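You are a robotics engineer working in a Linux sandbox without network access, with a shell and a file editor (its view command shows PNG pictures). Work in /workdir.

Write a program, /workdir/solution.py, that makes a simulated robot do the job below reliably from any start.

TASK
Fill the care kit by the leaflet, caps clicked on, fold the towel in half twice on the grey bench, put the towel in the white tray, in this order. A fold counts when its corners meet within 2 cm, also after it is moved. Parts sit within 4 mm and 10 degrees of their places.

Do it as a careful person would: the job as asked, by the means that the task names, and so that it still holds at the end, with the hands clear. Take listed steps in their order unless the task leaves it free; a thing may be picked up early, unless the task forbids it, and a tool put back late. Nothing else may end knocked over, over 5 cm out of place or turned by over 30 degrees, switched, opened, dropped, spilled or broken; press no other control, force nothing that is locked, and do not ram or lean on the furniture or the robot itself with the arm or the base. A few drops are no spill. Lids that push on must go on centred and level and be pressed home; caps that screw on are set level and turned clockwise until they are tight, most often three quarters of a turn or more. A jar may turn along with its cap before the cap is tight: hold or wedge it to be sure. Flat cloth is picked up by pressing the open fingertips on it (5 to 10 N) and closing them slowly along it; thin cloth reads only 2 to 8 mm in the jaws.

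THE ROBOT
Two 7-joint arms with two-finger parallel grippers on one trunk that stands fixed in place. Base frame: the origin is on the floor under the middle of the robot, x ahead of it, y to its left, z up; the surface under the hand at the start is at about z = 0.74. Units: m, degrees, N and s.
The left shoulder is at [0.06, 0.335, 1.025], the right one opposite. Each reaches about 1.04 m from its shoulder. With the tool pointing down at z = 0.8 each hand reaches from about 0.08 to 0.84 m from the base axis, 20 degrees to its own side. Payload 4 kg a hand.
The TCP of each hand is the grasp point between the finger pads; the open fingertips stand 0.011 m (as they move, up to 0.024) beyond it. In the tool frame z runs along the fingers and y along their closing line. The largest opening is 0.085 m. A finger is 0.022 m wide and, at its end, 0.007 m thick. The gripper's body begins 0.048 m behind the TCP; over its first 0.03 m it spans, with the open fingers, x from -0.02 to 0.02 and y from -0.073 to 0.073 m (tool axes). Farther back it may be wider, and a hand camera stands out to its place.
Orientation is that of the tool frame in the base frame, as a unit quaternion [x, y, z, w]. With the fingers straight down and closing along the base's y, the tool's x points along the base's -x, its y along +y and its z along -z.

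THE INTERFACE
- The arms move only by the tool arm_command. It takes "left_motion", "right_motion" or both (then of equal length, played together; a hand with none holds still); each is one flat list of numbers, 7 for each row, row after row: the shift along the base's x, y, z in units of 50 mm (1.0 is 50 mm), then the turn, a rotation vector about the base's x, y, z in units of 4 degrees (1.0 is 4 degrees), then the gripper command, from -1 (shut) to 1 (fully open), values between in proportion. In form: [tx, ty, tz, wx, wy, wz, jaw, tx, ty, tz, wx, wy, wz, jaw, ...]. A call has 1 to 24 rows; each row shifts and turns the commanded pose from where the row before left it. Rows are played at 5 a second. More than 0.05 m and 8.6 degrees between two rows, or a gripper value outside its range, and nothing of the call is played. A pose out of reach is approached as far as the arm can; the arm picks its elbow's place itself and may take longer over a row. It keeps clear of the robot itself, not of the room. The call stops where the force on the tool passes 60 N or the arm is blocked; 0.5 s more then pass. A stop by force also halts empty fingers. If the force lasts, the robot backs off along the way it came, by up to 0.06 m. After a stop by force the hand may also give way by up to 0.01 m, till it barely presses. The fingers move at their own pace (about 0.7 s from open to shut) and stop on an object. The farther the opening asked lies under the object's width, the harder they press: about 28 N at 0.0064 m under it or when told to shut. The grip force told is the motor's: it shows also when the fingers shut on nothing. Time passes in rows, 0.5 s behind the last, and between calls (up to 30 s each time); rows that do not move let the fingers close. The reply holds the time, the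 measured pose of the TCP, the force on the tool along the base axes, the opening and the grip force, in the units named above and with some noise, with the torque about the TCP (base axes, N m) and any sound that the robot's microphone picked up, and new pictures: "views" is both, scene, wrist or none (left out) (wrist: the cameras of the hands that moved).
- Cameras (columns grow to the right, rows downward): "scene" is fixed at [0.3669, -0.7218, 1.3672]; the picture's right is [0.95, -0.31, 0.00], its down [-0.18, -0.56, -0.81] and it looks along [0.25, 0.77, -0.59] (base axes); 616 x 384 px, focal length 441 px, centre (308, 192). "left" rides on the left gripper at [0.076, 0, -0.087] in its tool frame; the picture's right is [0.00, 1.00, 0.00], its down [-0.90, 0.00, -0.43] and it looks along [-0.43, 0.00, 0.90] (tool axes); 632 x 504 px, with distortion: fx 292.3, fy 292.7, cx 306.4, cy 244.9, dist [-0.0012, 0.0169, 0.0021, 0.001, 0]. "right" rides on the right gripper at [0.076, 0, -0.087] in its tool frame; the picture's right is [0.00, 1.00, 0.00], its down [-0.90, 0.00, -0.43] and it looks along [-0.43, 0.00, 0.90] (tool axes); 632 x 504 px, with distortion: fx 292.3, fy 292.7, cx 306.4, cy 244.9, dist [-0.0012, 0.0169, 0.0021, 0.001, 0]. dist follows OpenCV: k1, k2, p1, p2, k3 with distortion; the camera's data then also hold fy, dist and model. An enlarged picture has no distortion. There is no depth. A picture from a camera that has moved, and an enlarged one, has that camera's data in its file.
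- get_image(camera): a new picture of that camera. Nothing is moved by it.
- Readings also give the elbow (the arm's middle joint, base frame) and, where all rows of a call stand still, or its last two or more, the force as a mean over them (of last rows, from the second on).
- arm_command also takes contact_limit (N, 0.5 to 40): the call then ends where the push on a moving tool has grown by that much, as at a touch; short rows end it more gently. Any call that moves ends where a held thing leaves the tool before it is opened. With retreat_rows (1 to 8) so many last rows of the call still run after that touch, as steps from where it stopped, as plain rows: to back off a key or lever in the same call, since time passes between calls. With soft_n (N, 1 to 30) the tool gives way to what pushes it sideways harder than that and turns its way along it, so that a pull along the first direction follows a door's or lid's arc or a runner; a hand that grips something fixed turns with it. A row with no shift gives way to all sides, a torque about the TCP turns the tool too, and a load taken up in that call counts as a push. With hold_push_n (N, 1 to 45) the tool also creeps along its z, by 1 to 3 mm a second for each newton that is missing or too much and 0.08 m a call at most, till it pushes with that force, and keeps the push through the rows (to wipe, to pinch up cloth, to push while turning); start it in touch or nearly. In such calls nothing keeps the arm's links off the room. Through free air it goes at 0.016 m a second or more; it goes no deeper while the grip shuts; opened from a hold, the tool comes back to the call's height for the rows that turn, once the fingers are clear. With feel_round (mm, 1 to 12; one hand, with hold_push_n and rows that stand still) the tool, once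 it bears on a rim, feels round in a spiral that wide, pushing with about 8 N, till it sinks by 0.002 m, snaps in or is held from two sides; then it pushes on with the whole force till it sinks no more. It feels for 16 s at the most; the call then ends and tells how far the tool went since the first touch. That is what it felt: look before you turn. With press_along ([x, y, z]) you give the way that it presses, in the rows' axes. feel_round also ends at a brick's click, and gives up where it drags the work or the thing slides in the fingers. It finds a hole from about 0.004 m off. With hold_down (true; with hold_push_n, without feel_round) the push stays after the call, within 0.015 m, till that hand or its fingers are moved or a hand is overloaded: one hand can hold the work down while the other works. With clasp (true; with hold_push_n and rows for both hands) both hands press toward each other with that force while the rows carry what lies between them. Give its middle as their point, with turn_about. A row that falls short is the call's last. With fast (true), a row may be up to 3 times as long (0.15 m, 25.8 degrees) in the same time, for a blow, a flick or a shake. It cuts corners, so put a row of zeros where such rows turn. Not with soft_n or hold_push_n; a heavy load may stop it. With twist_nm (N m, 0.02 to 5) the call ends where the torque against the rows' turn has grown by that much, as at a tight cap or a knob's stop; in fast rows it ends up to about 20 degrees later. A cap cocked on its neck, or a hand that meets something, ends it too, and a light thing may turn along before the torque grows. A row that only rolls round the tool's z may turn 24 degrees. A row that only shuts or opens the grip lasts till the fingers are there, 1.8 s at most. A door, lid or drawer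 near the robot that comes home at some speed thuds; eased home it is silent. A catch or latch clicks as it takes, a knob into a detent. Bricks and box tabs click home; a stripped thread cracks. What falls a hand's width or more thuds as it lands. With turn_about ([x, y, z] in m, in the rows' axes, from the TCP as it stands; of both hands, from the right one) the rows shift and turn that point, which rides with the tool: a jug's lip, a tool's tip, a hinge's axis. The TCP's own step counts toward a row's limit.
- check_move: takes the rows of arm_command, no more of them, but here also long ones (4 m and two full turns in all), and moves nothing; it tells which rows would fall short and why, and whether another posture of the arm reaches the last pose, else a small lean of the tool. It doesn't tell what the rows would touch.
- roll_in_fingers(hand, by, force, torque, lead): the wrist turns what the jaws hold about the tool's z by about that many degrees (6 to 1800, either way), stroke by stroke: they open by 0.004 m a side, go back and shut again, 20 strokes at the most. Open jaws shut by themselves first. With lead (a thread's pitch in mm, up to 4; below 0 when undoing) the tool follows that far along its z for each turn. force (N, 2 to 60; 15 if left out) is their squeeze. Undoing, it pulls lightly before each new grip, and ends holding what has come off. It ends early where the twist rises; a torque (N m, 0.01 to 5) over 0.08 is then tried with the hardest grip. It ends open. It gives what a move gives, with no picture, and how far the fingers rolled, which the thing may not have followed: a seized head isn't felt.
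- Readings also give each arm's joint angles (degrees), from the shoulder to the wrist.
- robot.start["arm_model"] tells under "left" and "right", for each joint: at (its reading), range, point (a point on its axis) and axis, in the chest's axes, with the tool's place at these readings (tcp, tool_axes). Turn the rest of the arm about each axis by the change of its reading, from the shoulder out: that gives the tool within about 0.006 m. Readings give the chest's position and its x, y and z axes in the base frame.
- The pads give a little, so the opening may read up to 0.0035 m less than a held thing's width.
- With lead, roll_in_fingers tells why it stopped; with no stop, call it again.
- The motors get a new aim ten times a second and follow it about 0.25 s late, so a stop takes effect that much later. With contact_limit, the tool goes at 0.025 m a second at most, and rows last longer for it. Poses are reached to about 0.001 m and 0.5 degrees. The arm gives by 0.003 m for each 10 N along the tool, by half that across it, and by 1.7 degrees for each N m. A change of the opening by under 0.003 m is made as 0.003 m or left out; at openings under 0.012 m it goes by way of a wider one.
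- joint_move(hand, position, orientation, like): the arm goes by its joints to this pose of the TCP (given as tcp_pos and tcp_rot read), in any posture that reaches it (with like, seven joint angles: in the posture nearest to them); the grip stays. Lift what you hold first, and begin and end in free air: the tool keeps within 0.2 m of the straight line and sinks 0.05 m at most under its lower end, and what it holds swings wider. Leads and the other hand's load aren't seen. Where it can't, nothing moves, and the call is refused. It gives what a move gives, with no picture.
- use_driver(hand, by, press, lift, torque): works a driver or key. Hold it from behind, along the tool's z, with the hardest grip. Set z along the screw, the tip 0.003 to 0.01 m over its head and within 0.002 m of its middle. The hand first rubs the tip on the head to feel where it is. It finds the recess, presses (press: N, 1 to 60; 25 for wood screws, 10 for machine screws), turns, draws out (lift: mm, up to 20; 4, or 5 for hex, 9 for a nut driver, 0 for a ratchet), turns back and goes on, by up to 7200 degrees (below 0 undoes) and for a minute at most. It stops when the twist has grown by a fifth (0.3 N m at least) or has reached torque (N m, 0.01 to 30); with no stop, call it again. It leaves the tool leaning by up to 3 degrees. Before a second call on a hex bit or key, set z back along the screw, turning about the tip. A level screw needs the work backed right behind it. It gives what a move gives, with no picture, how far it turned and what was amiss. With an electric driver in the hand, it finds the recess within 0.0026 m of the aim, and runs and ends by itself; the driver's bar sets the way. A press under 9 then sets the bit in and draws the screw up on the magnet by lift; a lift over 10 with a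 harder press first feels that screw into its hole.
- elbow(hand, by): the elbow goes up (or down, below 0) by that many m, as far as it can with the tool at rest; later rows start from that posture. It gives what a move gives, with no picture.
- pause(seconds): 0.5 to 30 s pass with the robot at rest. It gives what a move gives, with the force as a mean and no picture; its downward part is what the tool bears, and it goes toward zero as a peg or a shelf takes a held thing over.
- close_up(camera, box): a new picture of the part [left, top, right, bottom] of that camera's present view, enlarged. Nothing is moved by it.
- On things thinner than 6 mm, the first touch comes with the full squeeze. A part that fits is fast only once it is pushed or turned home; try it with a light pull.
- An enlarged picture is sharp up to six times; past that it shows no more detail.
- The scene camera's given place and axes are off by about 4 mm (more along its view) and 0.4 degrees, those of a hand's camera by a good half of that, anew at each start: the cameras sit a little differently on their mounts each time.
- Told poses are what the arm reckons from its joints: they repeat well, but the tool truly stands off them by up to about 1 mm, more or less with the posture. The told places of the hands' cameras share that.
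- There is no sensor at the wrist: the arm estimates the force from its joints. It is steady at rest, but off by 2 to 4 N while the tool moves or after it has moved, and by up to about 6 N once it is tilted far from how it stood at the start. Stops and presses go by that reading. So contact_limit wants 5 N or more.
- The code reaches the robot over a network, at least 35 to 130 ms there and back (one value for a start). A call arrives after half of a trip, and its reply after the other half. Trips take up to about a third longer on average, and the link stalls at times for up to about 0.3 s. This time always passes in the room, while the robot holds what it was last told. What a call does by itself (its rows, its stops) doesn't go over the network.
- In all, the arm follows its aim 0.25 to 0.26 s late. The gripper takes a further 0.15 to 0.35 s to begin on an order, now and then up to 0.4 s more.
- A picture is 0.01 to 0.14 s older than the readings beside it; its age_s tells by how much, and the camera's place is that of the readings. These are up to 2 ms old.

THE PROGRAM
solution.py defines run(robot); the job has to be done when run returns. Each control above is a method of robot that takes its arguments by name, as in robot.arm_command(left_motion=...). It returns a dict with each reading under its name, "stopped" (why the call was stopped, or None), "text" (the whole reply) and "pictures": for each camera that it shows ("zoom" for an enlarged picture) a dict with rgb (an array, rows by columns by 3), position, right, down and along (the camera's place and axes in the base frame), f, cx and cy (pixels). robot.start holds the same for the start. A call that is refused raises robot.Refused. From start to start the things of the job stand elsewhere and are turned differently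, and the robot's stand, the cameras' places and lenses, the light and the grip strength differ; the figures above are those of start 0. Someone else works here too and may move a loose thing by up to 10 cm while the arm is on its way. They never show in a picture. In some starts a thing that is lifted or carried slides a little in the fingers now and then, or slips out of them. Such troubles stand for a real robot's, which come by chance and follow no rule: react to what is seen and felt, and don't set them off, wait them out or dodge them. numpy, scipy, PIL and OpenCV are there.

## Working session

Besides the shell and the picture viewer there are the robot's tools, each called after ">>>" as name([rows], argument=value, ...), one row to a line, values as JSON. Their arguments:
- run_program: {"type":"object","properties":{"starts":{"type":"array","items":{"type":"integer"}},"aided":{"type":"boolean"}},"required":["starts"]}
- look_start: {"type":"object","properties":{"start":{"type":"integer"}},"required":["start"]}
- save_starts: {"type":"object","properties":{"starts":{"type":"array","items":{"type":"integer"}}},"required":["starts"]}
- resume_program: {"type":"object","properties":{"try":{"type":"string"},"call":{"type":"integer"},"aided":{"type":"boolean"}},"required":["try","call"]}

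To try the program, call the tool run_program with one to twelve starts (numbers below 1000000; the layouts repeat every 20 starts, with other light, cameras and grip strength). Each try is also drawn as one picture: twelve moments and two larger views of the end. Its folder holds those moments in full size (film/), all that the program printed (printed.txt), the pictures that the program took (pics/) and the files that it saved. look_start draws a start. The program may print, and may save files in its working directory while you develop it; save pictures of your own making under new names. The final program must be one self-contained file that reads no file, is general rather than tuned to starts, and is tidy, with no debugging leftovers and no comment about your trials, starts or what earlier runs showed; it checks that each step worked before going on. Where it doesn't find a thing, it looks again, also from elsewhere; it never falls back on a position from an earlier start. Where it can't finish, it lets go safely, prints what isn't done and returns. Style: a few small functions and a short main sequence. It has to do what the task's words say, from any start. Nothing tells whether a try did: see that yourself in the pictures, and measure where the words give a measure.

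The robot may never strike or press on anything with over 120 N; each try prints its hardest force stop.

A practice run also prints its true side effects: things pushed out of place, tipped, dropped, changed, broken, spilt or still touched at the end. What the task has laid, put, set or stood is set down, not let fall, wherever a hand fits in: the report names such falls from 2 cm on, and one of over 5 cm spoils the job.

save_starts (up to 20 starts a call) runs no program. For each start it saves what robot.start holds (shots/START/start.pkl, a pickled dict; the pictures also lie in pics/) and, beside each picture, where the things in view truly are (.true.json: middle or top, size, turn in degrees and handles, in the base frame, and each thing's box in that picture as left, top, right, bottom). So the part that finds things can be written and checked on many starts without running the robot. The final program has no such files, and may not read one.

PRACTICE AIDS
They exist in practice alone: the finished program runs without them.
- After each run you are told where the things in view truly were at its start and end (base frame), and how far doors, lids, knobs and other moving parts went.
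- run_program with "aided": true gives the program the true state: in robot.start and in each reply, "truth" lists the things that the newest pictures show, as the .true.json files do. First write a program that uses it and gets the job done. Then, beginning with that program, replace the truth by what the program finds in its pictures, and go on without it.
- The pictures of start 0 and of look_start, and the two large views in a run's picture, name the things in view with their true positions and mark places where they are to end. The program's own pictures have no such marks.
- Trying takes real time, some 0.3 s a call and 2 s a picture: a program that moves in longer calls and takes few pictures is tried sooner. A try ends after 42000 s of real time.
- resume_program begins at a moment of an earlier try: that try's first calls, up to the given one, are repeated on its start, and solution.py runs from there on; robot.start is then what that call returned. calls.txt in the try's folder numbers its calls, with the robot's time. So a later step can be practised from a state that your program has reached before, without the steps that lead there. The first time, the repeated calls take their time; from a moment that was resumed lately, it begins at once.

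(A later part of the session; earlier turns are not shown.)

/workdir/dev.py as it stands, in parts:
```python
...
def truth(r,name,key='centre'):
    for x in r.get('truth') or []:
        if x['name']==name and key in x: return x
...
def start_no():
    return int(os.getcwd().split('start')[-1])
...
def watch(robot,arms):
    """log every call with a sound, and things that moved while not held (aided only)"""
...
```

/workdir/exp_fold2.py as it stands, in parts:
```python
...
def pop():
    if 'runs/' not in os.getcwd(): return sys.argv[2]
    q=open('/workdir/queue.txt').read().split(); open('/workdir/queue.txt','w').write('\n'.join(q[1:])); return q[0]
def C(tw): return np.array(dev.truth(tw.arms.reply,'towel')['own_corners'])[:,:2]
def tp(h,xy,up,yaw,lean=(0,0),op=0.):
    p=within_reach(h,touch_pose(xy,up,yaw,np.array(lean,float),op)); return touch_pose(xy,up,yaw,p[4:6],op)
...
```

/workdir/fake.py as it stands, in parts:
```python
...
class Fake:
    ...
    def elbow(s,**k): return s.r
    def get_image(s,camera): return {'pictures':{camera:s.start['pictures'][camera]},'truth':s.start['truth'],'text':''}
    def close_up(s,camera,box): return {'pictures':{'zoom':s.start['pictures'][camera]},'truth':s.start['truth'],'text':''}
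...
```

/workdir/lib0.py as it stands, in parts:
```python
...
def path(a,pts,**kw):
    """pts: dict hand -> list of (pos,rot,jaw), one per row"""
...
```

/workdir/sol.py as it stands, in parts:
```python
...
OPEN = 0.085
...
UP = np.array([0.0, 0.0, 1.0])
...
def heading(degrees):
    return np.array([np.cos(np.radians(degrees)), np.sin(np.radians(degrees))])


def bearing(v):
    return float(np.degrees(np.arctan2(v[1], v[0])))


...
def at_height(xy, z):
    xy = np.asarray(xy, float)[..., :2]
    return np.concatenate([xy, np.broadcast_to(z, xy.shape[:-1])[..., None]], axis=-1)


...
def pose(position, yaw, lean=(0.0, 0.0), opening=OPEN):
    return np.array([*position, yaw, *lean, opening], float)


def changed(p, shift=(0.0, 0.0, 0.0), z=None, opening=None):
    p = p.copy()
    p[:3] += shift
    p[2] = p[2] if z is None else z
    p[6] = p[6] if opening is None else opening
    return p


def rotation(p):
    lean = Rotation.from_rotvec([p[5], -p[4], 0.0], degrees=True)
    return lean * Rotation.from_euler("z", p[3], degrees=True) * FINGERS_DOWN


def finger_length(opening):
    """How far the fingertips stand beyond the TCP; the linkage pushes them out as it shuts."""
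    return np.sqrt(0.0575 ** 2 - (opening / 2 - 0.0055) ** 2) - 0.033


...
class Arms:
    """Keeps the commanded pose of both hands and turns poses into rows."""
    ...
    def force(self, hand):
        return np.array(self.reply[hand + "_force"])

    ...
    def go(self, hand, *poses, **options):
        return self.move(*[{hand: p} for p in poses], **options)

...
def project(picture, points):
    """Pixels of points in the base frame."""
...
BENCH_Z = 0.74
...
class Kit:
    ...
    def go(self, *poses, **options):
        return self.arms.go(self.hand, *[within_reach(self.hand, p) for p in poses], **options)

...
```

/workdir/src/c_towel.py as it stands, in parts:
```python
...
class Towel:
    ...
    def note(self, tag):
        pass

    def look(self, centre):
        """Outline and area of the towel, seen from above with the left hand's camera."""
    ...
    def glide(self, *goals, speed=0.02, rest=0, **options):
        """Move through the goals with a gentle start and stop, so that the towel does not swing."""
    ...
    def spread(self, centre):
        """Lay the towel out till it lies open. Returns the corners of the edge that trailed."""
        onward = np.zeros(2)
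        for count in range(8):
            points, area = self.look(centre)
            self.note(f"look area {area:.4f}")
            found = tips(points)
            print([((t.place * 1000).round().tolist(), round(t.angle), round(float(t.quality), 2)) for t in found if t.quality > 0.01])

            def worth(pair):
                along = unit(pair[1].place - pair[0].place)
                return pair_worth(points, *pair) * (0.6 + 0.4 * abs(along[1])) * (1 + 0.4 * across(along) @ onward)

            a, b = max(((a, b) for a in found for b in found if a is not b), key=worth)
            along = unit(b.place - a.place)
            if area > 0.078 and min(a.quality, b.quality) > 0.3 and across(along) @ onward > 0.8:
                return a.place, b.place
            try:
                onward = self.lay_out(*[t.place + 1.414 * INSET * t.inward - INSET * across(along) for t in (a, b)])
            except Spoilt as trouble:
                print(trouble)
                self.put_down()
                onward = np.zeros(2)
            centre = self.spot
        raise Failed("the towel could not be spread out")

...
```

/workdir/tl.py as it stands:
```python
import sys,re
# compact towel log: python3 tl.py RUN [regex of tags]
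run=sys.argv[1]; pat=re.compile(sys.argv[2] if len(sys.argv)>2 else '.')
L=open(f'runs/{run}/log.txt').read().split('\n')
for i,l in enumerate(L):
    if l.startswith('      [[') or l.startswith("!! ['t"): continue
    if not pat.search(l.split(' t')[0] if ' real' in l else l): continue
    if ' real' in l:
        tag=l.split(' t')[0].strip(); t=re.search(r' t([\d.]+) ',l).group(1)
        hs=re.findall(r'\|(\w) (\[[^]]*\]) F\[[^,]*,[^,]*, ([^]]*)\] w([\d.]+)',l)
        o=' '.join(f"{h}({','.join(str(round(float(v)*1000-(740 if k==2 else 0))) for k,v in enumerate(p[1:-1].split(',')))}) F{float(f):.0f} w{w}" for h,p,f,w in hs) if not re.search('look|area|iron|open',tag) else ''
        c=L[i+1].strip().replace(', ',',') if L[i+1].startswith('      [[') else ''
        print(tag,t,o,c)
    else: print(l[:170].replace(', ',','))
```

>>> run_program(starts=[1,4,7,8,10,18], aided=true)

```text
start 1: the program ran to its end; ended at 410 s after 165 calls; force stops 0; side effects: none; picture: runs/034_start1/film.png
truly, at the start (base frame, m): white tray middle [0.536, -0.372, 0.751], turned 1.0 degrees; lens mist bottle middle [0.596, -0.367, 0.781], turned 1.0 degrees; black dust blower middle [0.482, -0.37, 0.79], turned 1.0 degrees; anti-fog dropper middle [0.477, -0.431, 0.774], turned 1.0 degrees; seal grease pot middle [0.537, -0.43, 0.761], turned 1.0 degrees; purple lens brush middle [0.597, -0.429, 0.773], turned 1.0 degrees; yellow swab tube middle [0.543, -0.368, 0.775], turned 1.0 degrees; blue mist cap middle [0.471, -0.487, 0.756], turned 0.0 degrees; green dropper cap middle [0.605, -0.485, 0.754], turned 0.0 degrees; orange grease lid middle [0.518, -0.486, 0.749], turned 0.0 degrees; purple brush cap middle [0.565, -0.486, 0.757], turned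 0.0 degrees; towel middle [0.494, 0.056, 0.768], its own corners [[0.596, 0.022, 0.742], [0.56, 0.118, 0.741], [0.413, 0.06, 0.742], [0.461, -0.016, 0.741]], 29% lying open; grey bench top [0.648, -0.286, 0.74], turned 90.0 degrees; white tray top [0.536, -0.427, 0.744], turned 1.0 degrees; care kit leaflet middle [0.771, -0.203, 0.873], turned -91.0 degrees
truly, at the end (base frame, m): white tray middle [0.536, -0.372, 0.751], turned 1.0 degrees; lens mist bottle middle [0.596, -0.367, 0.781], turned 1.0 degrees; black dust blower middle [0.482, -0.37, 0.79], turned 1.0 degrees; anti-fog dropper middle [0.477, -0.431, 0.774], turned 1.0 degrees; seal grease pot middle [0.537, -0.43, 0.761], turned 1.0 degrees; purple lens brush middle [0.597, -0.429, 0.773], turned 1.0 degrees; yellow swab tube middle [0.543, -0.368, 0.775], turned 1.0 degrees; blue mist cap middle [0.471, -0.487, 0.756], turned 0.0 degrees; green dropper cap middle [0.605, -0.485, 0.754], turned 0.0 degrees; orange grease lid middle [0.518, -0.486, 0.749], turned 0.0 degrees; purple brush cap middle [0.565, -0.486, 0.757], turned 0.0 degrees; towel middle [0.418, 0.148, 0.743], its own corners [[0.285, 0.313, 0.748], [0.303, 0.045, 0.747], [0.534, -0.011, 0.753], [0.572, 0.277, 0.743]], 95% lying open; grey bench top [0.648, -0.286, 0.74], turned 90.0 degrees; white tray top [0.536, -0.427, 0.744], turned 1.0 degrees

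start 4: the program ran to its end; ended at 417 s after 165 calls; force stops 0; side effects: none; picture: runs/034_start4/film.png
truly, at the start (base frame, m): white tray middle [0.471, -0.333, 0.751], turned -21.0 degrees; lens mist bottle middle [0.529, -0.351, 0.781], turned -21.0 degrees; black dust blower middle [0.421, -0.312, 0.79], turned -21.0 degrees; anti-fog dropper middle [0.394, -0.365, 0.774], turned -21.0 degrees; seal grease pot middle [0.45, -0.387, 0.761], turned -21.0 degrees; purple lens brush middle [0.506, -0.409, 0.773], turned -21.0 degrees; yellow swab tube middle [0.479, -0.332, 0.775], turned -21.0 degrees; blue mist cap middle [0.369, -0.415, 0.756], turned -21.0 degrees; green dropper cap middle [0.494, -0.464, 0.754], turned -21.0 degrees; orange grease lid middle [0.412, -0.432, 0.749], turned -21.0 degrees; purple brush cap middle [0.456, -0.449, 0.757], turned -21.0 degrees; towel middle [0.496, 0.055, 0.766], its own corners [[0.594, 0.018, 0.742], [0.575, 0.106, 0.741], [0.416, 0.062, 0.742], [0.464, -0.017, 0.741]], 29% lying open; grey bench top [0.698, -0.286, 0.74], turned 90.0 degrees; white tray top [0.451, -0.384, 0.744], turned -21.0 degrees
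truly, at the end (base frame, m): white tray middle [0.471, -0.333, 0.751], turned -21.0 degrees; black dust blower middle [0.421, -0.312, 0.79], turned -21.0 degrees; anti-fog dropper middle [0.394, -0.365, 0.774], turned -21.0 degrees; blue mist cap middle [0.369, -0.415, 0.756], turned -21.0 degrees; green dropper cap middle [0.494, -0.464, 0.754], turned -21.0 degrees; orange grease lid middle [0.412, -0.432, 0.749], turned -21.0 degrees; purple brush cap middle [0.456, -0.449, 0.757], turned -21.0 degrees; towel middle [0.468, 0.188, 0.744], its own corners [[0.328, 0.027, 0.758], [0.569, 0.095, 0.745], [0.593, 0.34, 0.754], [0.343, 0.316, 0.741]], 91% lying open

start 7: the program ran to its end; ended at 450 s after 171 calls; force stops 0; side effects: none; picture: runs/034_start7/film.png
truly, at the start (base frame, m): white tray middle [0.628, -0.425, 0.751], turned 75.0 degrees; lens mist bottle middle [0.639, -0.366, 0.781], turned 75.0 degrees; black dust blower middle [0.613, -0.477, 0.79], turned 75.0 degrees; anti-fog dropper middle [0.669, -0.497, 0.774], turned 75.0 degrees; seal grease pot middle [0.684, -0.439, 0.761], turned 75.0 degrees; purple lens brush middle [0.699, -0.381, 0.773], turned 75.0 degrees; yellow swab tube middle [0.626, -0.417, 0.775], turned 75.0 degrees; blue mist cap middle [0.722, -0.517, 0.756], turned 75.0 degrees; green dropper cap middle [0.756, -0.388, 0.754], turned 75.0 degrees; orange grease lid middle [0.734, -0.472, 0.749], turned 75.0 degrees; purple brush cap middle [0.746, -0.426, 0.757], turned 75.0 degrees; towel middle [0.546, 0.017, 0.77], its own corners [[0.637, -0.041, 0.745], [0.622, 0.064, 0.741], [0.468, 0.04, 0.742], [0.494, -0.046, 0.741]], 28% lying open; grey bench top [0.798, -0.386, 0.74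], turned 90.0 degrees; white tray top [0.681, -0.439, 0.744], turned 75.0 degrees
truly, at the end (base frame, m): white tray middle [0.628, -0.425, 0.751], turned 75.0 degrees; towel middle [0.614, 0.087, 0.745], its own corners [[0.758, 0.087, 0.753], [0.735, -0.011, 0.741], [0.471, -0.017, 0.741], [0.484, 0.088, 0.743]], 62% lying open; grey bench top [0.798, -0.386, 0.74], turned 90.0 degrees; care kit leaflet middle [0.918, -0.25, 0.873], turned -90.0 degrees

start 8: the program ran to its end; ended at 364 s after 143 calls; force stops 1, the hardest at 110 N; side effects: none; picture: runs/034_start8/film.png
truly, at the start (base frame, m): white tray middle [0.346, -0.428, 0.751], turned -10.0 degrees; lens mist bottle middle [0.406, -0.434, 0.781], turned -10.0 degrees; black dust blower middle [0.293, -0.417, 0.79], turned -10.0 degrees; anti-fog dropper middle [0.277, -0.475, 0.774], turned -10.0 degrees; seal grease pot middle [0.336, -0.485, 0.761], turned -10.0 degrees; purple lens brush middle [0.395, -0.495, 0.773], turned -10.0 degrees; yellow swab tube middle [0.353, -0.425, 0.775], turned -10.0 degrees; blue mist cap middle [0.261, -0.529, 0.756], turned -10.0 degrees; green dropper cap middle [0.393, -0.552, 0.754], turned -10.0 degrees; orange grease lid middle [0.308, -0.537, 0.749], turned -10.0 degrees; purple brush cap middle [0.354, -0.545, 0.757], turned -10.0 degrees; towel middle [0.402, 0.022, 0.769], its own corners [[0.505, -0.005, 0.744], [0.477, 0.084, 0.741], [0.321, 0.021, 0.742], [0.375, -0.054, 0.741]], 29% lying open; grey bench top [0.598, -0.336, 0.74], turned 90.0 degrees; white tray top [0.336, -0.482, 0.744], turned -10.0 degrees; care kit leaflet middle [0.722, -0.206, 0.873], turned -85.0 degrees
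truly, at the end (base frame, m): white tray middle [0.346, -0.428, 0.751], turned -10.0 degrees; lens mist bottle middle [0.406, -0.434, 0.781], turned -10.0 degrees; black dust blower middle [0.293, -0.417, 0.79], turned -10.0 degrees; anti-fog dropper middle [0.277, -0.475, 0.774], turned -10.0 degrees; seal grease pot middle [0.336, -0.485, 0.761], turned -10.0 degrees; purple lens brush middle [0.395, -0.495, 0.773], turned -10.0 degrees; yellow swab tube middle [0.353, -0.425, 0.775], turned -10.0 degrees; blue mist cap middle [0.261, -0.529, 0.756], turned -10.0 degrees; green dropper cap middle [0.393, -0.552, 0.754], turned -10.0 degrees; orange grease lid middle [0.308, -0.537, 0.749], turned -10.0 degrees; purple brush cap middle [0.354, -0.545, 0.757], turned -10.0 degrees; towel middle [0.36, 0.095, 0.743], its own corners [[0.222, 0.255, 0.749], [0.485, 0.209, 0.741], [0.491, -0.061, 0.741], [0.238, -0.016, 0.75]], 93% lying open; grey bench top [0.598, -0.336, 0.74], turned 90.0 degrees; white tray top [0.336, -0.482, 0.744], turned -10.0 degrees

start 10: the program ran to its end; ended at 454 s after 188 calls; force stops 0; side effects: none; picture: runs/034_start10/film.png
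truly, at the start (base frame, m): white tray middle [0.36, -0.478, 0.751], turned 17.0 degrees; lens mist bottle middle [0.416, -0.457, 0.781], turned 17.0 degrees; black dust blower middle [0.308, -0.492, 0.79], turned 17.0 degrees; anti-fog dropper middle [0.32, -0.551, 0.774], turned 17.0 degrees; seal grease pot middle [0.377, -0.533, 0.761], turned 17.0 degrees; purple lens brush middle [0.434, -0.516, 0.773], turned 17.0 degrees; yellow swab tube middle [0.366, -0.472, 0.775], turned 17.0 degrees; blue mist cap middle [0.33, -0.606, 0.756], turned 17.0 degrees; green dropper cap middle [0.458, -0.567, 0.754], turned 17.0 degrees; orange grease lid middle [0.375, -0.593, 0.749], turned 17.0 degrees; purple brush cap middle [0.42, -0.579, 0.757], turned 17.0 degrees; towel middle [0.396, -0.045, 0.769], its own corners [[0.502, -0.066, 0.744], [0.443, 0.029, 0.741], [0.315, -0.055, 0.741], [0.375, -0.122, 0.741]], 28% lying open; grey bench top [0.598, -0.386, 0.74], turned 90.0 degrees; white tray top [0.376, -0.531, 0.744], turned 17.0 degrees; teal t-shirt middle [0.607, -0.906, 0.772], its own corners (two of the hem, then the upper outer ends) [[0.593, -0.821, 0.742], [0.611, -0.898, 0.741], [0.509, -0.954, 0.741], [0.681, -0.849, 0.741]], the middle of its top edge [0.579, -0.996, 0.742], 21% lying open; care kit leaflet middle [0.721, -0.254, 0.873], turned -98.0 degrees
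truly, at the end (base frame, m): white tray middle [0.36, -0.478, 0.751], turned 17.0 degrees; lens mist bottle middle [0.416, -0.457, 0.781], turned 17.0 degrees; black dust blower middle [0.308, -0.492, 0.79], turned 17.0 degrees; anti-fog dropper middle [0.32, -0.551, 0.774], turned 17.0 degrees; seal grease pot middle [0.377, -0.533, 0.761], turned 17.0 degrees; purple lens brush middle [0.434, -0.516, 0.773], turned 17.0 degrees; yellow swab tube middle [0.366, -0.472, 0.775], turned 17.0 degrees; blue mist cap middle [0.33, -0.606, 0.756], turned 17.0 degrees; green dropper cap middle [0.458, -0.567, 0.754], turned 17.0 degrees; orange grease lid middle [0.375, -0.593, 0.749], turned 17.0 degrees; purple brush cap middle [0.42, -0.579, 0.757], turned 17.0 degrees; towel middle [0.412, 0.006, 0.755], its own corners [[0.474, -0.037, 0.742], [0.488, -0.072, 0.743], [0.486, -0.064, 0.741], [0.34, -0.031, 0.748]], 23% lying open; grey bench top [0.598, -0.386, 0.74], turned 90.0 degrees; white tray top [0.376, -0.531, 0.744], turned 17.0 degrees; care kit leaflet middle [0.721, -0.254, 0.873], turned -98.0 degrees

start 18: the program ran to its end; ended at 229 s after 88 calls; force stops 0; side effects: none; picture: runs/034_start18/film.png
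truly, at the start (base frame, m): white tray middle [0.531, -0.253, 0.751], turned -8.0 degrees; lens mist bottle middle [0.591, -0.258, 0.781], turned -8.0 degrees; black dust blower middle [0.478, -0.243, 0.79], turned -8.0 degrees; anti-fog dropper middle [0.463, -0.301, 0.774], turned -8.0 degrees; seal grease pot middle [0.523, -0.31, 0.761], turned -8.0 degrees; purple lens brush middle [0.582, -0.319, 0.773], turned -8.0 degrees; yellow swab tube middle [0.539, -0.25, 0.775], turned -8.0 degrees; blue mist cap middle [0.449, -0.356, 0.756], turned -8.0 degrees; green dropper cap middle [0.582, -0.376, 0.754], turned -8.0 degrees; orange grease lid middle [0.495, -0.363, 0.749], turned -8.0 degrees; purple brush cap middle [0.542, -0.37, 0.757], turned -8.0 degrees; towel middle [0.437, 0.196, 0.77], its own corners [[0.532, 0.142, 0.745], [0.509, 0.238, 0.741], [0.358, 0.21, 0.742], [0.391, 0.128, 0.741]], 29% lying open; grey bench top [0.648, -0.186, 0.74], turned 90.0 degrees; white tray top [0.523, -0.307, 0.744], turned -8.0 degrees; care kit leaflet middle [0.773, -0.064, 0.873], turned -88.0 degrees; teal t-shirt middle [0.658, -0.706, 0.772], its own corners (two of the hem, then the upper outer ends) [[0.643, -0.62, 0.742], [0.661, -0.697, 0.741], [0.559, -0.754, 0.741], [0.732, -0.649, 0.741]], the middle of its top edge [0.63, -0.796, 0.742], 21% lying open
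truly, at the end (base frame, m): white tray middle [0.531, -0.253, 0.751], turned -8.0 degrees; lens mist bottle middle [0.591, -0.258, 0.781], turned -8.0 degrees; black dust blower middle [0.478, -0.243, 0.79], turned -8.0 degrees; anti-fog dropper middle [0.463, -0.301, 0.774], turned -8.0 degrees; seal grease pot middle [0.523, -0.31, 0.761], turned -8.0 degrees; purple lens brush middle [0.582, -0.319, 0.773], turned -8.0 degrees; yellow swab tube middle [0.539, -0.25, 0.775], turned -8.0 degrees; blue mist cap middle [0.449, -0.356, 0.756], turned -8.0 degrees; green dropper cap middle [0.582, -0.376, 0.754], turned -8.0 degrees; orange grease lid middle [0.495, -0.363, 0.749], turned -8.0 degrees; purple brush cap middle [0.542, -0.37, 0.757], turned -8.0 degrees; towel middle [0.373, 0.295, 0.744], its own corners [[0.314, 0.122, 0.742], [0.334, 0.397, 0.753], [0.485, 0.46, 0.741], [0.507, 0.181, 0.742]], 79% lying open; grey bench top [0.648, -0.186, 0.74], turned 90.0 degrees; white tray top [0.523, -0.307, 0.744], turned -8.0 degrees
```

```bash
cd /workdir; for s in 1 4 7 8 10 18; do echo "== $s"; python3 tl.py 034_start$s 'CYCLE|look|FOLD|END|SPOILT|FAILED|REFUSED|!!|fingers|short|left the' | sed 's/look area/L/' | cut -c1-130; done
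```

```text
== 1
CYCLE 0
L 0.0231 6.8  [[596,22,2],[560,118,1],[413,60,2],[461,-16,1]] 0.29 0.838
L 0.0641 34.7  [[594,325,2],[338,219,8],[450,-49,5],[502,96,11]] 0.76 0.757
L 0.0819 64.2  [[567,316,1],[280,294,23],[290,26,20],[561,29,1]] 0.96 0.763
!! fell short {'right': [0.497,0.067,0.835,135.0,14.142,-14.142,0.085]}
FOLD1 area 0.0416 104.9  [[524,300,16],[508,276,1],[567,6,1],[546,19,8]] 0.49 0.766
FOLD2 area 0.0224 136.2  [[604,7,8],[536,6,10],[584,23,5],[559,5,10]] 0.27 0.777
END area 0.0209 182.4  [[602,5,5],[543,27,10],[594,27,17],[583,15,3]] 0.25 0.772
CYCLE 1
L 0.0209 183.4  [[602,5,5],[543,27,10],[594,27,17],[583,15,3]] 0.25 0.772
L 0.0265 212.7  [[480,212,7],[408,164,8],[416,118,13],[405,97,1]] 0.31 0.767
L 0.0619 239.5  [[550,253,5],[364,269,8],[326,54,15],[584,73,7]] 0.72 0.761
L 0.0844 268.1  [[307,307,12],[335,31,9],[605,27,11],[590,296,2]] 0.98 0.755
L 0.0835 297.1  [[284,308,5],[293,30,14],[558,-1,13],[570,272,1]] 0.98 0.754
L 0.0826 326.7  [[302,315,4],[337,34,14],[599,31,9],[590,301,1]] 0.97 0.754
L 0.0836 356.1  [[279,317,1],[285,35,9],[540,-9,12],[573,269,1]] 0.98 0.753
L 0.0820 385.4  [[316,331,2],[337,48,9],[597,28,8],[605,316,1]] 0.96 0.755
FAILED the towel could not be spread out
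== 4
CYCLE 0
L 0.0237 6.8  [[594,18,2],[575,106,1],[416,62,2],[464,-17,1]] 0.29 0.834
L 0.0626 34.5  [[612,295,1],[389,241,1],[498,-35,1],[661,76,1]] 0.74 0.775
L 0.0806 63.5  [[626,304,1],[341,313,2],[337,28,17],[611,18,1]] 0.95 0.757
!! fell short {'right': [0.494,0.088,0.835,135.0,14.142,-14.142,0.085]}
FOLD1 area 0.0399 103.2  [[529,323,4],[544,320,15],[560,24,1],[567,30,1]] 0.47 0.771
FOLD2 area 0.0218 133.3  [[579,-2,8],[530,-16,2],[561,14,3],[571,13,10]] 0.27 0.783
END area 0.0188 185.5  [[596,16,6],[557,89,1],[584,24,5],[591,6,4]] 0.23 0.779
CYCLE 1
L 0.0188 186.5  [[596,16,6],[557,89,1],[584,24,5],[591,6,4]] 0.23 0.779
L 0.0242 219.4  [[441,246,1],[480,161,1],[448,237,1],[469,246,1]] 0.29 0.77
L 0.0584 249.2  [[394,301,15],[415,59,1],[547,105,14],[619,237,2]] 0.68 0.766
L 0.0585 278.9  [[330,309,2],[361,60,1],[489,137,3],[612,250,1]] 0.69 0.776
!! fell short {'left': [0.588,0.232,0.862,166.995,0.0,0.0,0.044],'right': [0.343,0.288,0.862,166.995,0.0,0.0,0.044]}
L 0.0813 307.1  [[335,20,15],[586,76,1],[607,329,17],[338,313,1]] 0.96 0.757
L 0.0760 337.1  [[369,-6,5],[622,45,1],[651,295,15],[387,291,1]] 0.9 0.768
L 0.0797 362.4  [[339,20,9],[579,87,1],[595,338,16],[335,312,1]] 0.93 0.756
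L 0.0713 391.8  [[413,-28,2],[597,50,1],[650,296,14],[384,268,1]] 0.84 0.764
FAILED the towel could not be spread out
== 7
CYCLE 0
L 0.0222 6.8  [[637,-41,5],[622,64,1],[468,40,2],[494,-46,1]] 0.28 0.841
L 0.0643 36.0  [[753,191,6],[494,136,5],[594,-143,1],[760,-34,1]] 0.76 0.767
L 0.0769 63.9  [[713,197,1],[424,200,4],[432,-78,14],[709,-73,1]] 0.92 0.76
L 0.0807 93.6  [[741,224,1],[458,188,5],[489,-100,16],[759,-62,1]] 0.96 0.756
!! fell short {'right': [0.563,0.006,0.835,60.371,-9.888,-17.385,0.085]}
FOLD1 area 0.0386 135.1  [[500,220,12],[503,211,15],[495,-62,8],[515,-68,8]] 0.46 0.771
FOLD2 area 0.0267 168.1  [[588,-105,1],[474,-60,1],[498,-68,12],[579,-42,4]] 0.34 0.78
END area 0.0220 217.3  [[540,34,2],[489,-67,1],[467,-43,9],[556,-7,13]] 0.27 0.781
CYCLE 1
L 0.0220 218.3  [[540,34,2],[489,-67,1],[467,-43,9],[556,-7,13]] 0.27 0.781
L 0.0289 244.6  [[609,133,1],[581,-21,1],[575,-1,21],[567,110,3]] 0.35 0.777
L 0.0298 274.4  [[789,134,1],[755,-34,2],[763,-7,18],[731,101,3]] 0.36 0.765
L 0.0294 303.5  [[610,110,1],[580,-19,1],[574,33,18],[539,98,4]] 0.35 0.771
L 0.0551 333.0  [[753,104,1],[736,-24,1],[454,-9,1],[473,82,3]] 0.66 0.76
L 0.0536 364.9  [[723,70,1],[727,-22,1],[443,-38,1],[446,80,3]] 0.65 0.771
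L 0.0549 395.1  [[762,80,1],[742,-15,1],[472,-5,1],[484,103,3]] 0.66 0.762
L 0.0557 424.5  [[726,76,2],[731,-26,1],[446,-31,1],[451,80,4]] 0.66 0.762
FAILED the towel could not be spread out
== 8
CYCLE 0
L 0.0220 6.9  [[505,-5,4],[477,84,1],[321,21,2],[375,-54,1]] 0.29 0.84
L 0.0629 36.9  [[557,252,1],[290,170,5],[399,-102,2],[554,22,1]] 0.75 0.768
L 0.0798 67.2  [[527,259,1],[257,245,22],[235,-29,11],[521,-21,1]] 0.94 0.762
!! fell short {'right': [0.468,0.003,0.835,135.0,14.142,-14.142,0.085]}
FOLD1 area 0.0417 108.4  [[550,236,1],[500,211,1],[535,-57,1],[542,-50,1]] 0.51 0.758
!! stopped in row 6 (right hand): the held thing left the tool; the commanded pose is now the measured one {'left': [0.549,-0.093,
SPOILT the towel is not in the fingers
!! fell short {'left': [0.272,0.109,0.785,180.0,-12.486,0.0,0.0]}
CYCLE 1
!! stopped in row 3 (left hand): the force on the tool passed its limit at 110 N (the readings are from after the stop) (hand on t
L 0.0256 137.0  [[565,89,18],[509,25,16],[392,113,12],[394,108,15]] 0.43 0.782
L 0.0231 167.4  [[459,129,1],[509,45,1],[558,186,12],[563,201,11]] 0.29 0.785
L 0.0384 195.5  [[443,232,8],[457,139,21],[297,153,4],[267,169,2]] 0.46 0.774
L 0.0473 225.9  [[531,206,8],[549,119,21],[277,112,16],[263,131,30]] 0.56 0.77
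L 0.0474 254.4  [[373,266,8],[465,267,22],[436,0,20],[409,-18,26]] 0.57 0.766
L 0.0484 283.7  [[235,255,7],[452,138,1],[257,-20,22],[240,-19,6]] 0.58 0.765
L 0.0491 311.4  [[224,268,2],[444,150,1],[263,-30,24],[235,-8,9]] 0.58 0.77
L 0.0528 338.3  [[306,201,5],[520,240,15],[491,-20,14],[427,-55,12]] 0.62 0.77
FAILED the towel could not be spread out
== 10
CYCLE 0
L 0.0224 6.7  [[502,-66,4],[443,29,1],[315,-55,1],[375,-122,1]] 0.28 0.84
L 0.0641 34.9  [[504,224,1],[283,118,5],[396,-151,1],[555,-43,1]] 0.75 0.771
L 0.0830 65.3  [[517,226,4],[223,213,1],[236,-82,2],[518,-60,1]] 0.97 0.751
!! fell short {'right': [0.494,-0.041,0.835,135.0,14.142,-14.142,0.085]}
FOLD1 area 0.0413 105.7  [[538,196,3],[544,196,2],[558,-100,2],[556,-96,5]] 0.5 0.767
FOLD2 area 0.0301 135.9  [[559,-68,3],[330,-117,1],[425,36,9],[485,-72,11]] 0.36 0.769
END area 0.0232 183.3  [[565,-55,6],[420,12,2],[437,105,33],[516,-34,3]] 0.27 0.798
CYCLE 1
L 0.0232 184.3  [[565,-55,6],[420,12,2],[437,105,33],[516,-34,3]] 0.27 0.798
!! stopped in row 8 (right hand): the held thing left the tool; the commanded pose is now the measured one {'left': [0.217,0.19,1.
the towel is not in the fingers
L 0.0198 219.8  [[184,31,-50],[256,40,3],[292,-40,30],[186,10,-64]] 0.22 0.791
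L 0.0410 250.3  [[290,-9,13],[469,17,1],[490,-17,6],[474,193,1]] 0.49 0.773
L 0.0748 275.4  [[230,-70,10],[512,-57,1],[500,223,1],[237,205,1]] 0.88 0.769
L 0.0814 304.9  [[260,-89,11],[540,-82,1],[541,209,1],[259,193,6]] 0.96 0.756
L 0.0812 330.2  [[226,-72,11],[512,-52,1],[492,242,1],[221,204,1]] 0.96 0.757
!! fell short {'right': [0.49,-0.005,0.835,135.0,14.142,-14.142,0.085]}
FOLD1 area 0.0409 369.9  [[549,-68,1],[548,-66,3],[529,218,3],[531,214,1]] 0.48 0.762
FOLD2 area 0.0271 401.4  [[491,-29,2],[495,-84,1],[507,-64,18],[295,-73,14]] 0.32 0.787
END area 0.0192 454.0  [[474,-37,2],[488,-72,3],[486,-64,1],[340,-31,8]] 0.23 0.784
== 18
CYCLE 0
L 0.0226 6.8  [[532,142,5],[509,238,1],[358,210,2],[391,128,1]] 0.29 0.841
L 0.0520 34.6  [[573,372,8],[399,346,10],[446,81,3],[586,176,1]] 0.62 0.77
L 0.0735 65.3  [[553,401,1],[311,405,10],[286,133,5],[552,153,10]] 0.87 0.765
L 0.0801 92.9  [[614,415,3],[338,402,11],[323,118,6],[602,129,7]] 0.96 0.756
L 0.0758 119.5  [[550,435,1],[288,403,1],[287,126,10],[558,141,9]] 0.9 0.764
!! stopped in row 7 (right hand): the held thing left the tool; the commanded pose is now the measured one {'left': [0.267,0.442,1
the towel is not in the fingers
L 0.0375 152.8  [[409,114,5],[357,383,26],[457,468,14],[350,312,1]] 0.37 0.768
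L 0.0662 184.5  [[326,113,1],[333,395,15],[473,466,-3],[503,191,3]] 0.72 0.763
!! fell short {'left': [0.162,0.462,0.76,272.95,-0.266,-21.042,0.0],'right': [0.176,0.191,0.759,272.95,-1.346,-0.069,0.0]}
!! fell short {'left': [0.162,0.462,0.76,272.95,-0.266,-21.042,0.0],'right': [0.176,0.191,0.759,272.95,-1.346,-0.069,0.0]}
the towel is not in the fingers
L 0.0613 204.1  [[326,113,1],[333,395,15],[473,466,-3],[503,191,3]] 0.72 0.763
FAILED the towel could not be spread out
```

```bash
cd /workdir; grep '110 N' runs/034_start8/log.txt | cut -c1-400; for s in 1 4 7 8 10; do echo "== $s"; python3 tl.py 034_start$s | awk '/FOLD1/{exit} /^look/{buf=""} {buf=buf "\n" $0} END{print buf}' | grep -v '^laid\|^!!' | cut -c1-175 | sed 's/ F-*[0-9]* / /g'; done
```

```text
!! stopped in row 3 (left hand): the force on the tool passed its limit at 110 N (the readings are from after the stop) (hand on the other arm); the commanded pose is now the measured one {'left': [0.331, 0.116, 1.092, 180.0, 9.0, -0.0, 0.085], 'right': [0.4, -0.264, 1.02, 225.0, 0.0, 0.0, 0.085]}
== 1

look area 0.0819 64.2  [[567,316,1],[280,294,23],[290,26,20],[561,29,1]] 0.96 0.763
[([290.0,18.0],99,0.53),([560.0,24.0],92,0.94),([568.0,312.0],87,0.94),([276.0,303.0],85,0.4)]
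   corner left [([569.0,316.0],80,0.72)]
   corner right [([562.0,25.0],87,0.95)]
down 72.1 l(550,299,23) w44.0 r(543,44,23) w43.5 [[568,316,1],[280,294,23],[290,26,20],[563,30,1]] 0.96 0.763
shut 75.0 l(531,299,26) w7.7 r(523,45,26) w8.3 [[542,324,16],[286,305,17],[288,24,17],[524,35,2]] 0.88 0.761
lifted 77.9 l(602,291,327) w2.4 r(598,40,324) w2.4 [[614,314,315],[549,285,54],[598,9,54],[600,35,299]] 0.15 1.06
span 0.255
half 83.6 l(382,294,148) w2.4 r(383,38,148) w2.4 [[394,317,136],[511,274,1],[544,8,1],[383,31,123]] 0.6 0.883
   corner left [([540.0,263.0],142,0.0),([512.0,294.0],130,0.02)]
   corner right [([544.0,7.0],108,0.28),([555.0,35.0],147,0.0)]
back 86.3 l(448,277,119) w2.4 r(476,24,118) w2.4 [[458,300,107],[511,274,1],[558,8,1],[477,17,94]] 0.5 0.854
   corner left [([525.0,269.0],130,0.0),([510.0,291.0],113,0.13)]
   corner right [([558.0,6.0],104,0.47)]
back 88.7 l(489,275,43) w2.4 r(532,23,42) w2.4 [[498,299,31],[511,274,1],[564,6,1],[533,16,17]] 0.48 0.778
open 92.3  [[524,300,16],[508,276,1],[567,6,1],[546,19,8]] 0.49 0.766
== 4

look area 0.0806 63.5  [[626,304,1],[341,313,2],[337,28,17],[611,18,1]] 0.95 0.757
[([332.0,23.0],89,0.86),([610.0,16.0],88,0.85),([625.0,305.0],82,0.7),([341.0,313.0],88,0.95)]
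   corner left [([624.0,306.0],83,0.86)]
   corner right [([609.0,13.0],84,0.86)]
down 71.4 l(604,289,23) w44.5 r(592,32,23) w43.7 [[627,305,1],[341,313,2],[337,28,17],[612,18,1]] 0.95 0.757
shut 74.7 l(584,291,25) w2.7 r(572,34,26) w2.3 [[597,307,1],[348,318,2],[334,26,16],[571,22,3]] 0.91 0.757
lifted 77.5 l(601,292,327) w2.7 r(599,39,323) w2.3 [[611,313,293],[599,314,58],[580,22,48],[602,29,300]] 0.16 1.057
span 0.268
half 83.4 l(382,300,148) w2.7 r(383,32,148) w2.3 [[392,319,115],[544,320,15],[562,28,1],[383,20,125]] 0.65 0.879
   corner left [([547.0,322.0],89,0.91)]
   corner right [([551.0,27.0],109,0.24),([560.0,54.0],141,0.0)]
back 86.0 l(482,304,118) w2.7 r(486,44,119) w2.3 [[489,323,85],[545,320,15],[560,28,1],[486,32,96]] 0.48 0.85
   corner left [([544.0,322.0],91,0.91)]
   corner right [([555.0,27.0],101,0.6)]
back 88.5 l(521,304,42) w2.7 r(532,45,43) w2.3 [[529,323,8],[544,320,15],[558,25,1],[532,33,20]] 0.47 0.774
open 91.8  [[529,323,4],[544,320,15],[560,24,1],[567,30,1]] 0.47 0.771
== 7

look area 0.0807 93.6  [[741,224,1],[458,188,5],[489,-100,16],[759,-62,1]] 0.96 0.756
[([486.0,-103.0],88,0.91),([754.0,-64.0],109,0.23),([739.0,218.0],67,0.06),([460.0,187.0],90,0.88)]
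   corner left [([459.0,187.0],92,0.94)]
   corner right [([489.0,-99.0],96,0.64)]
down 101.4 l(481,171,22) w45.0 r(507,-79,22) w44.3 [[741,224,1],[459,188,5],[488,-104,7],[759,-62,1]] 0.96 0.756
shut 104.7 l(503,173,26) w8.1 r(528,-76,25) w3.7 [[739,228,1],[502,187,9],[529,-91,15],[759,-62,1]] 0.85 0.76
lifted 107.5 l(441,190,324) w2.8 r(441,-58,323) w3.1 [[475,219,51],[440,201,307],[440,-73,313],[450,-70,56]] 0.12 1.054
span 0.252
half 113.2 l(661,192,147) w2.8 r(661,-60,147) w3.1 [[506,219,12],[660,203,130],[660,-76,137],[513,-69,9]] 0.55 0.878
   corner left [([503.0,215.0],76,0.6)]
   corner right [([512.0,-67.0],85,0.86)]
back 115.7 l(571,197,118) w2.8 r(579,-50,119) w3.1 [[500,220,12],[569,208,102],[578,-65,108],[516,-69,8]] 0.44 0.849
   corner left [([497.0,217.0],76,0.58)]
   corner right [([517.0,-67.0],89,0.88)]
back 118.1 l(523,199,42) w2.8 r(541,-50,41) w3.1 [[504,220,14],[521,210,25],[541,-66,31],[516,-68,11]] 0.43 0.772
open 121.9  [[500,220,12],[503,211,15],[495,-62,8],[515,-68,8]] 0.46 0.771
== 8

look area 0.0798 67.2  [[527,259,1],[257,245,22],[235,-29,11],[521,-21,1]] 0.94 0.762
[([234.0,-30.0],73,0.29),([518.0,-19.0],94,0.76),([529.0,257.0],82,0.64),([258.0,260.0],102,0.32)]
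   corner left [([529.0,262.0],82,0.68)]
   corner right [([521.0,-24.0],87,0.86)]
down 75.3 l(511,244,23) w43.5 r(503,-6,22) w45.1 [[527,268,1],[257,245,22],[235,-29,11],[522,-21,1]] 0.95 0.762
shut 78.1 l(491,244,26) w5.9 r(483,-5,25) w2.7 [[499,269,6],[260,244,21],[241,-32,14],[483,-16,5]] 0.89 0.762
lifted 81.0 l(574,238,324) w2.4 r(572,-6,322) w2.7 [[576,264,305],[538,228,42],[564,-51,51],[573,-17,301]] 0.14 1.058
span 0.257
half 86.9 l(354,245,149) w2.4 r(354,-12,148) w2.7 [[356,271,130],[522,218,1],[520,-54,2],[355,-24,127]] 0.66 0.884
   corner left [([517.0,244.0],127,0.03)]
   corner right [([519.0,-55.0],94,0.91)]
back 89.7 l(451,223,120) w2.4 r(454,-34,118) w2.7 [[453,249,100],[501,212,1],[533,-57,1],[455,-46,98]] 0.5 0.855
   corner left [([498.0,237.0],124,0.03)]
   corner right [([529.0,-58.0],95,0.9)]
back 92.2 l(476,218,43) w2.4 r(504,-38,42) w2.7 [[475,244,24],[501,211,1],[533,-58,1],[506,-50,21]] 0.47 0.778
open 95.9  [[550,236,1],[500,211,1],[535,-57,1],[542,-50,1]] 0.51 0.758
== 10

look area 0.0830 65.3  [[517,226,4],[223,213,1],[236,-82,2],[518,-60,1]] 0.97 0.751
[([238.0,-82.0],92,0.93),([519.0,-63.0],86,0.83),([519.0,225.0],75,0.48),([225.0,215.0],85,0.85)]
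   corner left [([518.0,229.0],77,0.54)]
   corner right [([518.0,-66.0],84,0.83)]
down 73.1 l(500,212,23) w43.6 r(502,-49,23) w44.0 [[517,226,4],[223,213,1],[236,-82,2],[519,-60,1]] 0.98 0.751
shut 76.4 l(481,212,26) w3.3 r(482,-48,26) w7.3 [[480,222,6],[227,215,1],[236,-81,1],[485,-59,1]] 0.92 0.755
lifted 79.3 l(575,194,326) w2.9 r(576,-61,324) w2.4 [[575,205,307],[556,213,44],[577,-84,37],[576,-71,301]] 0.14 1.056
span 0.278
half 85.3 l(354,205,148) w2.0 r(353,-73,148) w2.4 [[354,214,128],[555,196,4],[544,-98,12],[354,-83,126]] 0.71 0.88
   corner left [([554.0,202.0],83,0.76)]
   corner right [([552.0,-100.0],93,0.95)]
back 88.3 l(487,184,118) w2.0 r(485,-82,119) w2.4 [[487,192,99],[544,196,4],[554,-100,10],[486,-92,97]] 0.48 0.851
   corner left [([543.0,201.0],85,0.89)]
   corner right [([555.0,-102.0],93,0.93)]
back 90.7 l(520,183,42) w2.0 r(530,-83,42) w2.4 [[519,192,23],[544,196,4],[553,-100,12],[531,-94,20]] 0.48 0.774
open 94.0  [[538,196,3],[544,196,2],[558,-100,2],[556,-96,5]] 0.5 0.767Exception ignored on flushing sys.stdout:
BrokenPipeError: [Errno 32] Broken pipe
Exception ignored on flushing sys.stdout:
BrokenPipeError: [Errno 32] Broken pipe
Exception ignored on flushing sys.stdout:
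BrokenPipeError: [Errno 32] Broken pipe
```

```bash
cd /workdir; for s in 10 4; do echo "== $s"; python3 tl.py 034_start$s 2>/dev/null | awk '/^FOLD1/{p=1} p{print} /^FOLD2/{p=0}' | grep -v '^laid\|^!!\|^quad' | cut -c1-175 | sed 's/ F-*[0-9]* / /g'; done; ls runs/034_start10/pics | grep png | tr '\n' ' ' | sed 's/.png//g' | cut -c1-900
```

```text
== 10
FOLD1 area 0.0413 105.7  [[538,196,3],[544,196,2],[558,-100,2],[556,-96,5]] 0.5 0.767
   corner left [([561.0,-97.0],99,0.76)]
   corner right [([430.0,-117.0],88,0.85)]
down 111.7 l(544,-71,20) w67.1 r(439,-88,20) w68.0 [[538,196,3],[544,196,2],[558,-100,2],[556,-96,4]] 0.5 0.767
shut 115.5 l(540,-41,27) w9.7 r(436,-56,28) w4.0 [[537,191,3],[540,192,1],[539,-39,13],[527,-42,12]] 0.41 0.771
lifted 118.4 l(501,-117,326) w9.7 r(401,-124,325) w4.0 [[551,-128,63],[402,-124,12],[444,-168,211],[492,-121,308]] 0.12 1.069
span 0.115
half 124.6 l(516,99,133) w9.2 r(387,99,132) w4.0 [[558,-72,5],[369,-82,3],[430,45,11],[496,97,122]] 0.43 0.878
   corner left [([558.0,-69.0],59,0.04)]
   corner right [([326.0,-103.0],88,0.42)]
back 127.4 l(506,-5,108) w9.2 r(378,-24,107) w4.0 [[558,-68,4],[369,-83,2],[424,38,4],[486,-10,97]] 0.34 0.854
   corner left [([562.0,-68.0],66,0.17)]
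   corner right [([328.0,-103.0],44,0.0)]
back 129.6 l(508,-42,48) w9.2 r(381,-61,47) w4.0 [[558,-68,4],[366,-86,2],[424,35,9],[488,-47,36]] 0.32 0.793
open 133.3  [[559,-68,3],[330,-117,1],[425,36,9],[485,-72,11]] 0.36 0.769
FOLD2 area 0.0301 135.9  [[559,-68,3],[330,-117,1],[425,36,9],[485,-72,11]] 0.36 0.769
FOLD1 area 0.0409 369.9  [[549,-68,1],[548,-66,3],[529,218,3],[531,214,1]] 0.48 0.762
   corner left [([553.0,-66.0],68,0.1)]
   corner right [([418.0,-73.0],87,0.97)]
down 376.0 l(539,-39,21) w66.4 r(428,-43,21) w66.4 [[549,-68,1],[547,-67,5],[529,218,2],[529,215,3]] 0.48 0.774
shut 380.2 l(538,-8,28) w9.7 r(428,-10,28) w11.2 [[549,-11,4],[539,-11,10],[531,214,1],[527,213,4]] 0.41 0.778
lifted 383.3 l(501,-118,324) w9.2 r(397,-122,325) w10.8 [[507,-143,255],[505,-125,309],[489,-150,63],[363,-130,35]] 0.13 1.073
span 0.11
half 390.3 l(514,100,132) w9.7 r(391,96,132) w9.7 [[501,83,60],[511,98,115],[488,-68,20],[307,-85,13]] 0.37 0.878
   corner left [([493.0,-74.0],72,0.07)]
   corner right [([400.0,-72.0],107,0.03)]
back 392.9 l(500,-2,107) w9.7 r(394,-2,107) w9.7 [[487,-26,21],[496,-3,89],[491,-67,20],[306,-83,13]] 0.3 0.858
   corner left [([495.0,-70.0],87,0.79)]
   corner right []
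back 395.2 l(501,-35,47) w9.7 r(394,-40,46) w9.7 [[489,-30,2],[497,-35,29],[506,-65,18],[302,-81,13]] 0.3 0.799
open 398.7  [[491,-29,2],[495,-84,1],[507,-64,18],[295,-73,14]] 0.32 0.787
FOLD2 area 0.0271 401.4  [[491,-29,2],[495,-84,1],[507,-64,18],[295,-73,14]] 0.32 0.787
== 4
FOLD1 area 0.0399 103.2  [[529,323,4],[544,320,15],[560,24,1],[567,30,1]] 0.47 0.771
   corner left [([567.0,29.0],90,0.83)]
   corner right [([432.0,8.0],77,0.56)]
down 109.2 l(550,56,20) w67.1 r(440,39,21) w66.7 [[529,323,4],[544,320,15],[560,24,1],[566,29,2]] 0.47 0.771
shut 113.1 l(546,87,26) w11.3 r(436,71,27) w4.3 [[528,321,4],[543,318,15],[552,84,1],[562,89,13]] 0.4 0.775
lifted 116.2 l(531,-42,325) w10.9 r(425,-46,326) w4.3 [[574,-68,67],[538,-43,52],[537,-47,299],[545,-42,311]] 0.07 1.074
span 0.105
half 122.5 l(540,175,132) w10.9 r(421,174,133) w4.3 [[581,7,12],[532,-13,6],[542,173,106],[553,177,117]] 0.35 0.88
   corner left [([519.0,-14.0],94,0.21),([580.0,8.0],80,0.59)]
   corner right [([419.0,-8.0],80,0.69)]
back 125.2 l(559,77,108) w10.9 r(439,65,108) w4.3 [[579,-1,12],[529,-15,6],[561,76,81],[572,80,93]] 0.28 0.855
   corner left [([578.0,1.0],84,0.71)]
   corner right [([418.0,8.0],67,0.07)]
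back 127.4 l(558,36,47) w10.9 r(438,41,48) w4.3 [[579,-1,12],[528,-15,6],[560,34,21],[571,37,32]] 0.26 0.795
open 130.8  [[579,-2,8],[530,-16,2],[561,14,3],[571,13,10]] 0.27 0.783
FOLD2 area 0.0218 133.3  [[579,-2,8],[530,-16,2],[561,14,3],[571,13,10]] 0.27 0.783
000_left 000_right 000_scene 001_left 001_right 003_left 003_right 004_left 004_right 017_left 017_right 018_left 018_right 020_left 020_right 032_left 032_right 033_left 033_right 035_left 035_right 043_left 043_right 045_left 045_right 046_left 046_right 049_left 049_right 050_left 052_zoom 053_left 054_zoom 055_right 056_zoom 057_right 059_zoom 060_left 060_right 061_left 061_right 069_left 069_right 071_left 071_right 072_left 072_right 075_left 075_right 076_left 076_right 079_right 080_zoom 081_right 082_zoom 083_right 085_right 091_scene 094_right 095_right 097_right 098_zoom 099_right 100_zoom 101_left 101_right 102_left 102_right 103_left 103_right 117_left 118_left 118_right 119_left 119_right 130_left 130_right 131_left 131_right 133_left 133_right 143_left 143_right 144_left 144_right 145_left 145_right 156_left 156_right 157_left 157_right 158_left 158_right 168_left 168_rig
```

```bash
cd /workdir
grep -n '105.7\|369.9' runs/034_start10/calls.txt
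cat > exp_face.py <<'EOF'
import sys; sys.path.insert(0,'/workdir')
from exp_fold2 import *
import pickle
def zoom(robot,pt,half=60):
    cam=pickle.load(open(f'/workdir/shots/{dev.start_no()%20}/start.pkl','rb'))['pictures']['scene']
    u,v=project(cam,pt); robot.close_up(camera='scene',box=[int(u-half*1.3),int(v-half*.8),int(u+half*1.3),int(v+half*.8)])
def tip_pose(tip,yaw,lean,opening=0.):
    p=pose(tip,yaw,lean,opening); return changed(p,-finger_length(opening)*rotation(p).apply(UP))
def drag(tw,h,a,b,yaw,yaw2=None,F=6,th=0.002):
    arms=tw.arms; p=tp(h,a,th-0.0003*F,yaw,op=OPEN)
    arms.go(h,changed(p,0.1*UP),changed(p,0.03*UP),step=0.05,rest=2); free=arms.force(h)[2]
    arms.go(h,changed(p,0.012*UP),p,step=0.02,rest=2); tw.note('press')
    dz=np.clip((arms.force(h)[2]-free-F)*0.0003,-0.003,0.006)
    q=changed(tp(h,b,th-0.0003*F,yaw if yaw2 is None else yaw2,op=OPEN),dz*UP)
    tw.glide({h:changed(p,dz*UP)},{h:q},speed=0.015); tw.note('dragged')
    arms.go(h,changed(q,0.02*UP),changed(q,0.08*UP),step=0.03,rest=1,views='wrist')
def face(tw,h,edge,out,yaw,tilt=45,op=0.062,robot=None):
    """edge: point on the bench's edge"""
    arms=tw.arms; lean=-tilt*out; t=np.radians(tilt); n=at_height(out*np.cos(t),-np.sin(t))
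    def low(u,z): return tip_pose(at_height(edge+u*out,BENCH_Z+z)-n*op/2,yaw,lean,op)
    arms.go(h,low(0.08,0.06),low(0.06,-0.028),low(0.03,-0.028),step=0.04)
    arms.go(h,low(0.008,-0.028),step=0.01,rest=1,views='wrist'); tw.note('under')
    arms.go(h,low(0.007,0.004),step=0.01)
    arms.go(h,tip_pose(at_height(edge-0.002*out,BENCH_Z+0.02),yaw,lean,0.),rest=4,views='wrist'); tw.note('gripped')
def run(robot):
  try:
    arms=Arms(robot); dev.watch(robot,arms); s=dev.start_no(); bx,by=dev.BENCH[s%20]; xf,yl=bx-0.396,by+0.6425
    tw=Towel(arms,[xf+0.19,yl-0.19]); v=pop(); dev.log(v); X=np.array([1.,0]); Y=np.array([0,1.]); tw.note('start')
    inset,over,tilt,up,land=[float(a) for a in v.split(',')]; inset,over,up,land=inset/1000,over/1000,up/1000,land/1000
    c=C(tw); o=np.argsort(c[:,1]); P1=c[o[2:]].mean(axis=0); P2=c[o[:2]].mean(axis=0); side=np.sign(P1[0]-dev.truth(arms.reply,'towel')['centre'][0])
    ang=bearing(P1-P2)-90; a=P1-0.055*heading(90+ang)-side*0.068*heading(ang)
    drag(tw,'left',a,np.array([a[0],yl+over-0.055]),270+ang,270)
    c=C(tw); P1=c[o[2:]].mean(axis=0); P2=c[o[:2]].mean(axis=0)
    g=np.array([P1[0]-side*inset,yl]); face(tw,'left',g,Y,180)
    goal=P2+[-side*inset,land]; mid=(g+goal)/2; R=np.linalg.norm(g-goal)/2
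    G=[]
    for phi in list(range(20,171,15))+[180]:
        tl=np.interp(phi,[45,135],[-45,tilt])
        G.append({'left':tip_pose(at_height(mid+(g-mid)*np.cos(np.radians(phi)),BENCH_Z+max(0.9*R*np.sin(np.radians(phi)),up)),180,(0,tl))})
    tw.glide(*G[:6]); tw.note('top'); zoom(robot,at_height(mid,0.8),80)
    tw.glide(*G[6:],rest=1,views='wrist'); tw.note('over'); zoom(robot,at_height(mid,0.76),80)
    p=changed(arms.pose['left'],opening=0.018); ax=rotation(p).apply(UP)
    arms.go('left',p); arms.go('left',changed(p,-0.04*ax),changed(p,-0.04*ax+0.06*UP),step=0.015,rest=1,views='wrist'); tw.note('off'); zoom(robot,at_height(mid,0.76),80)
    tw.look(goal+[0,0.05]); tw.note('fold2')
  except robot.Refused as e: dev.log('REFUSED',e)
EOF
cp exp_face.py solution.py; printf '45,30,35,18,24\n' > queue.txt; python3 fake.py 10 45,30,35,18,24 | tail -1 | cut -c1-200
```

```text
44:44 105.7 s arm_command
155:155 369.9 s arm_command
calls 15 t 41.900000000000006
```

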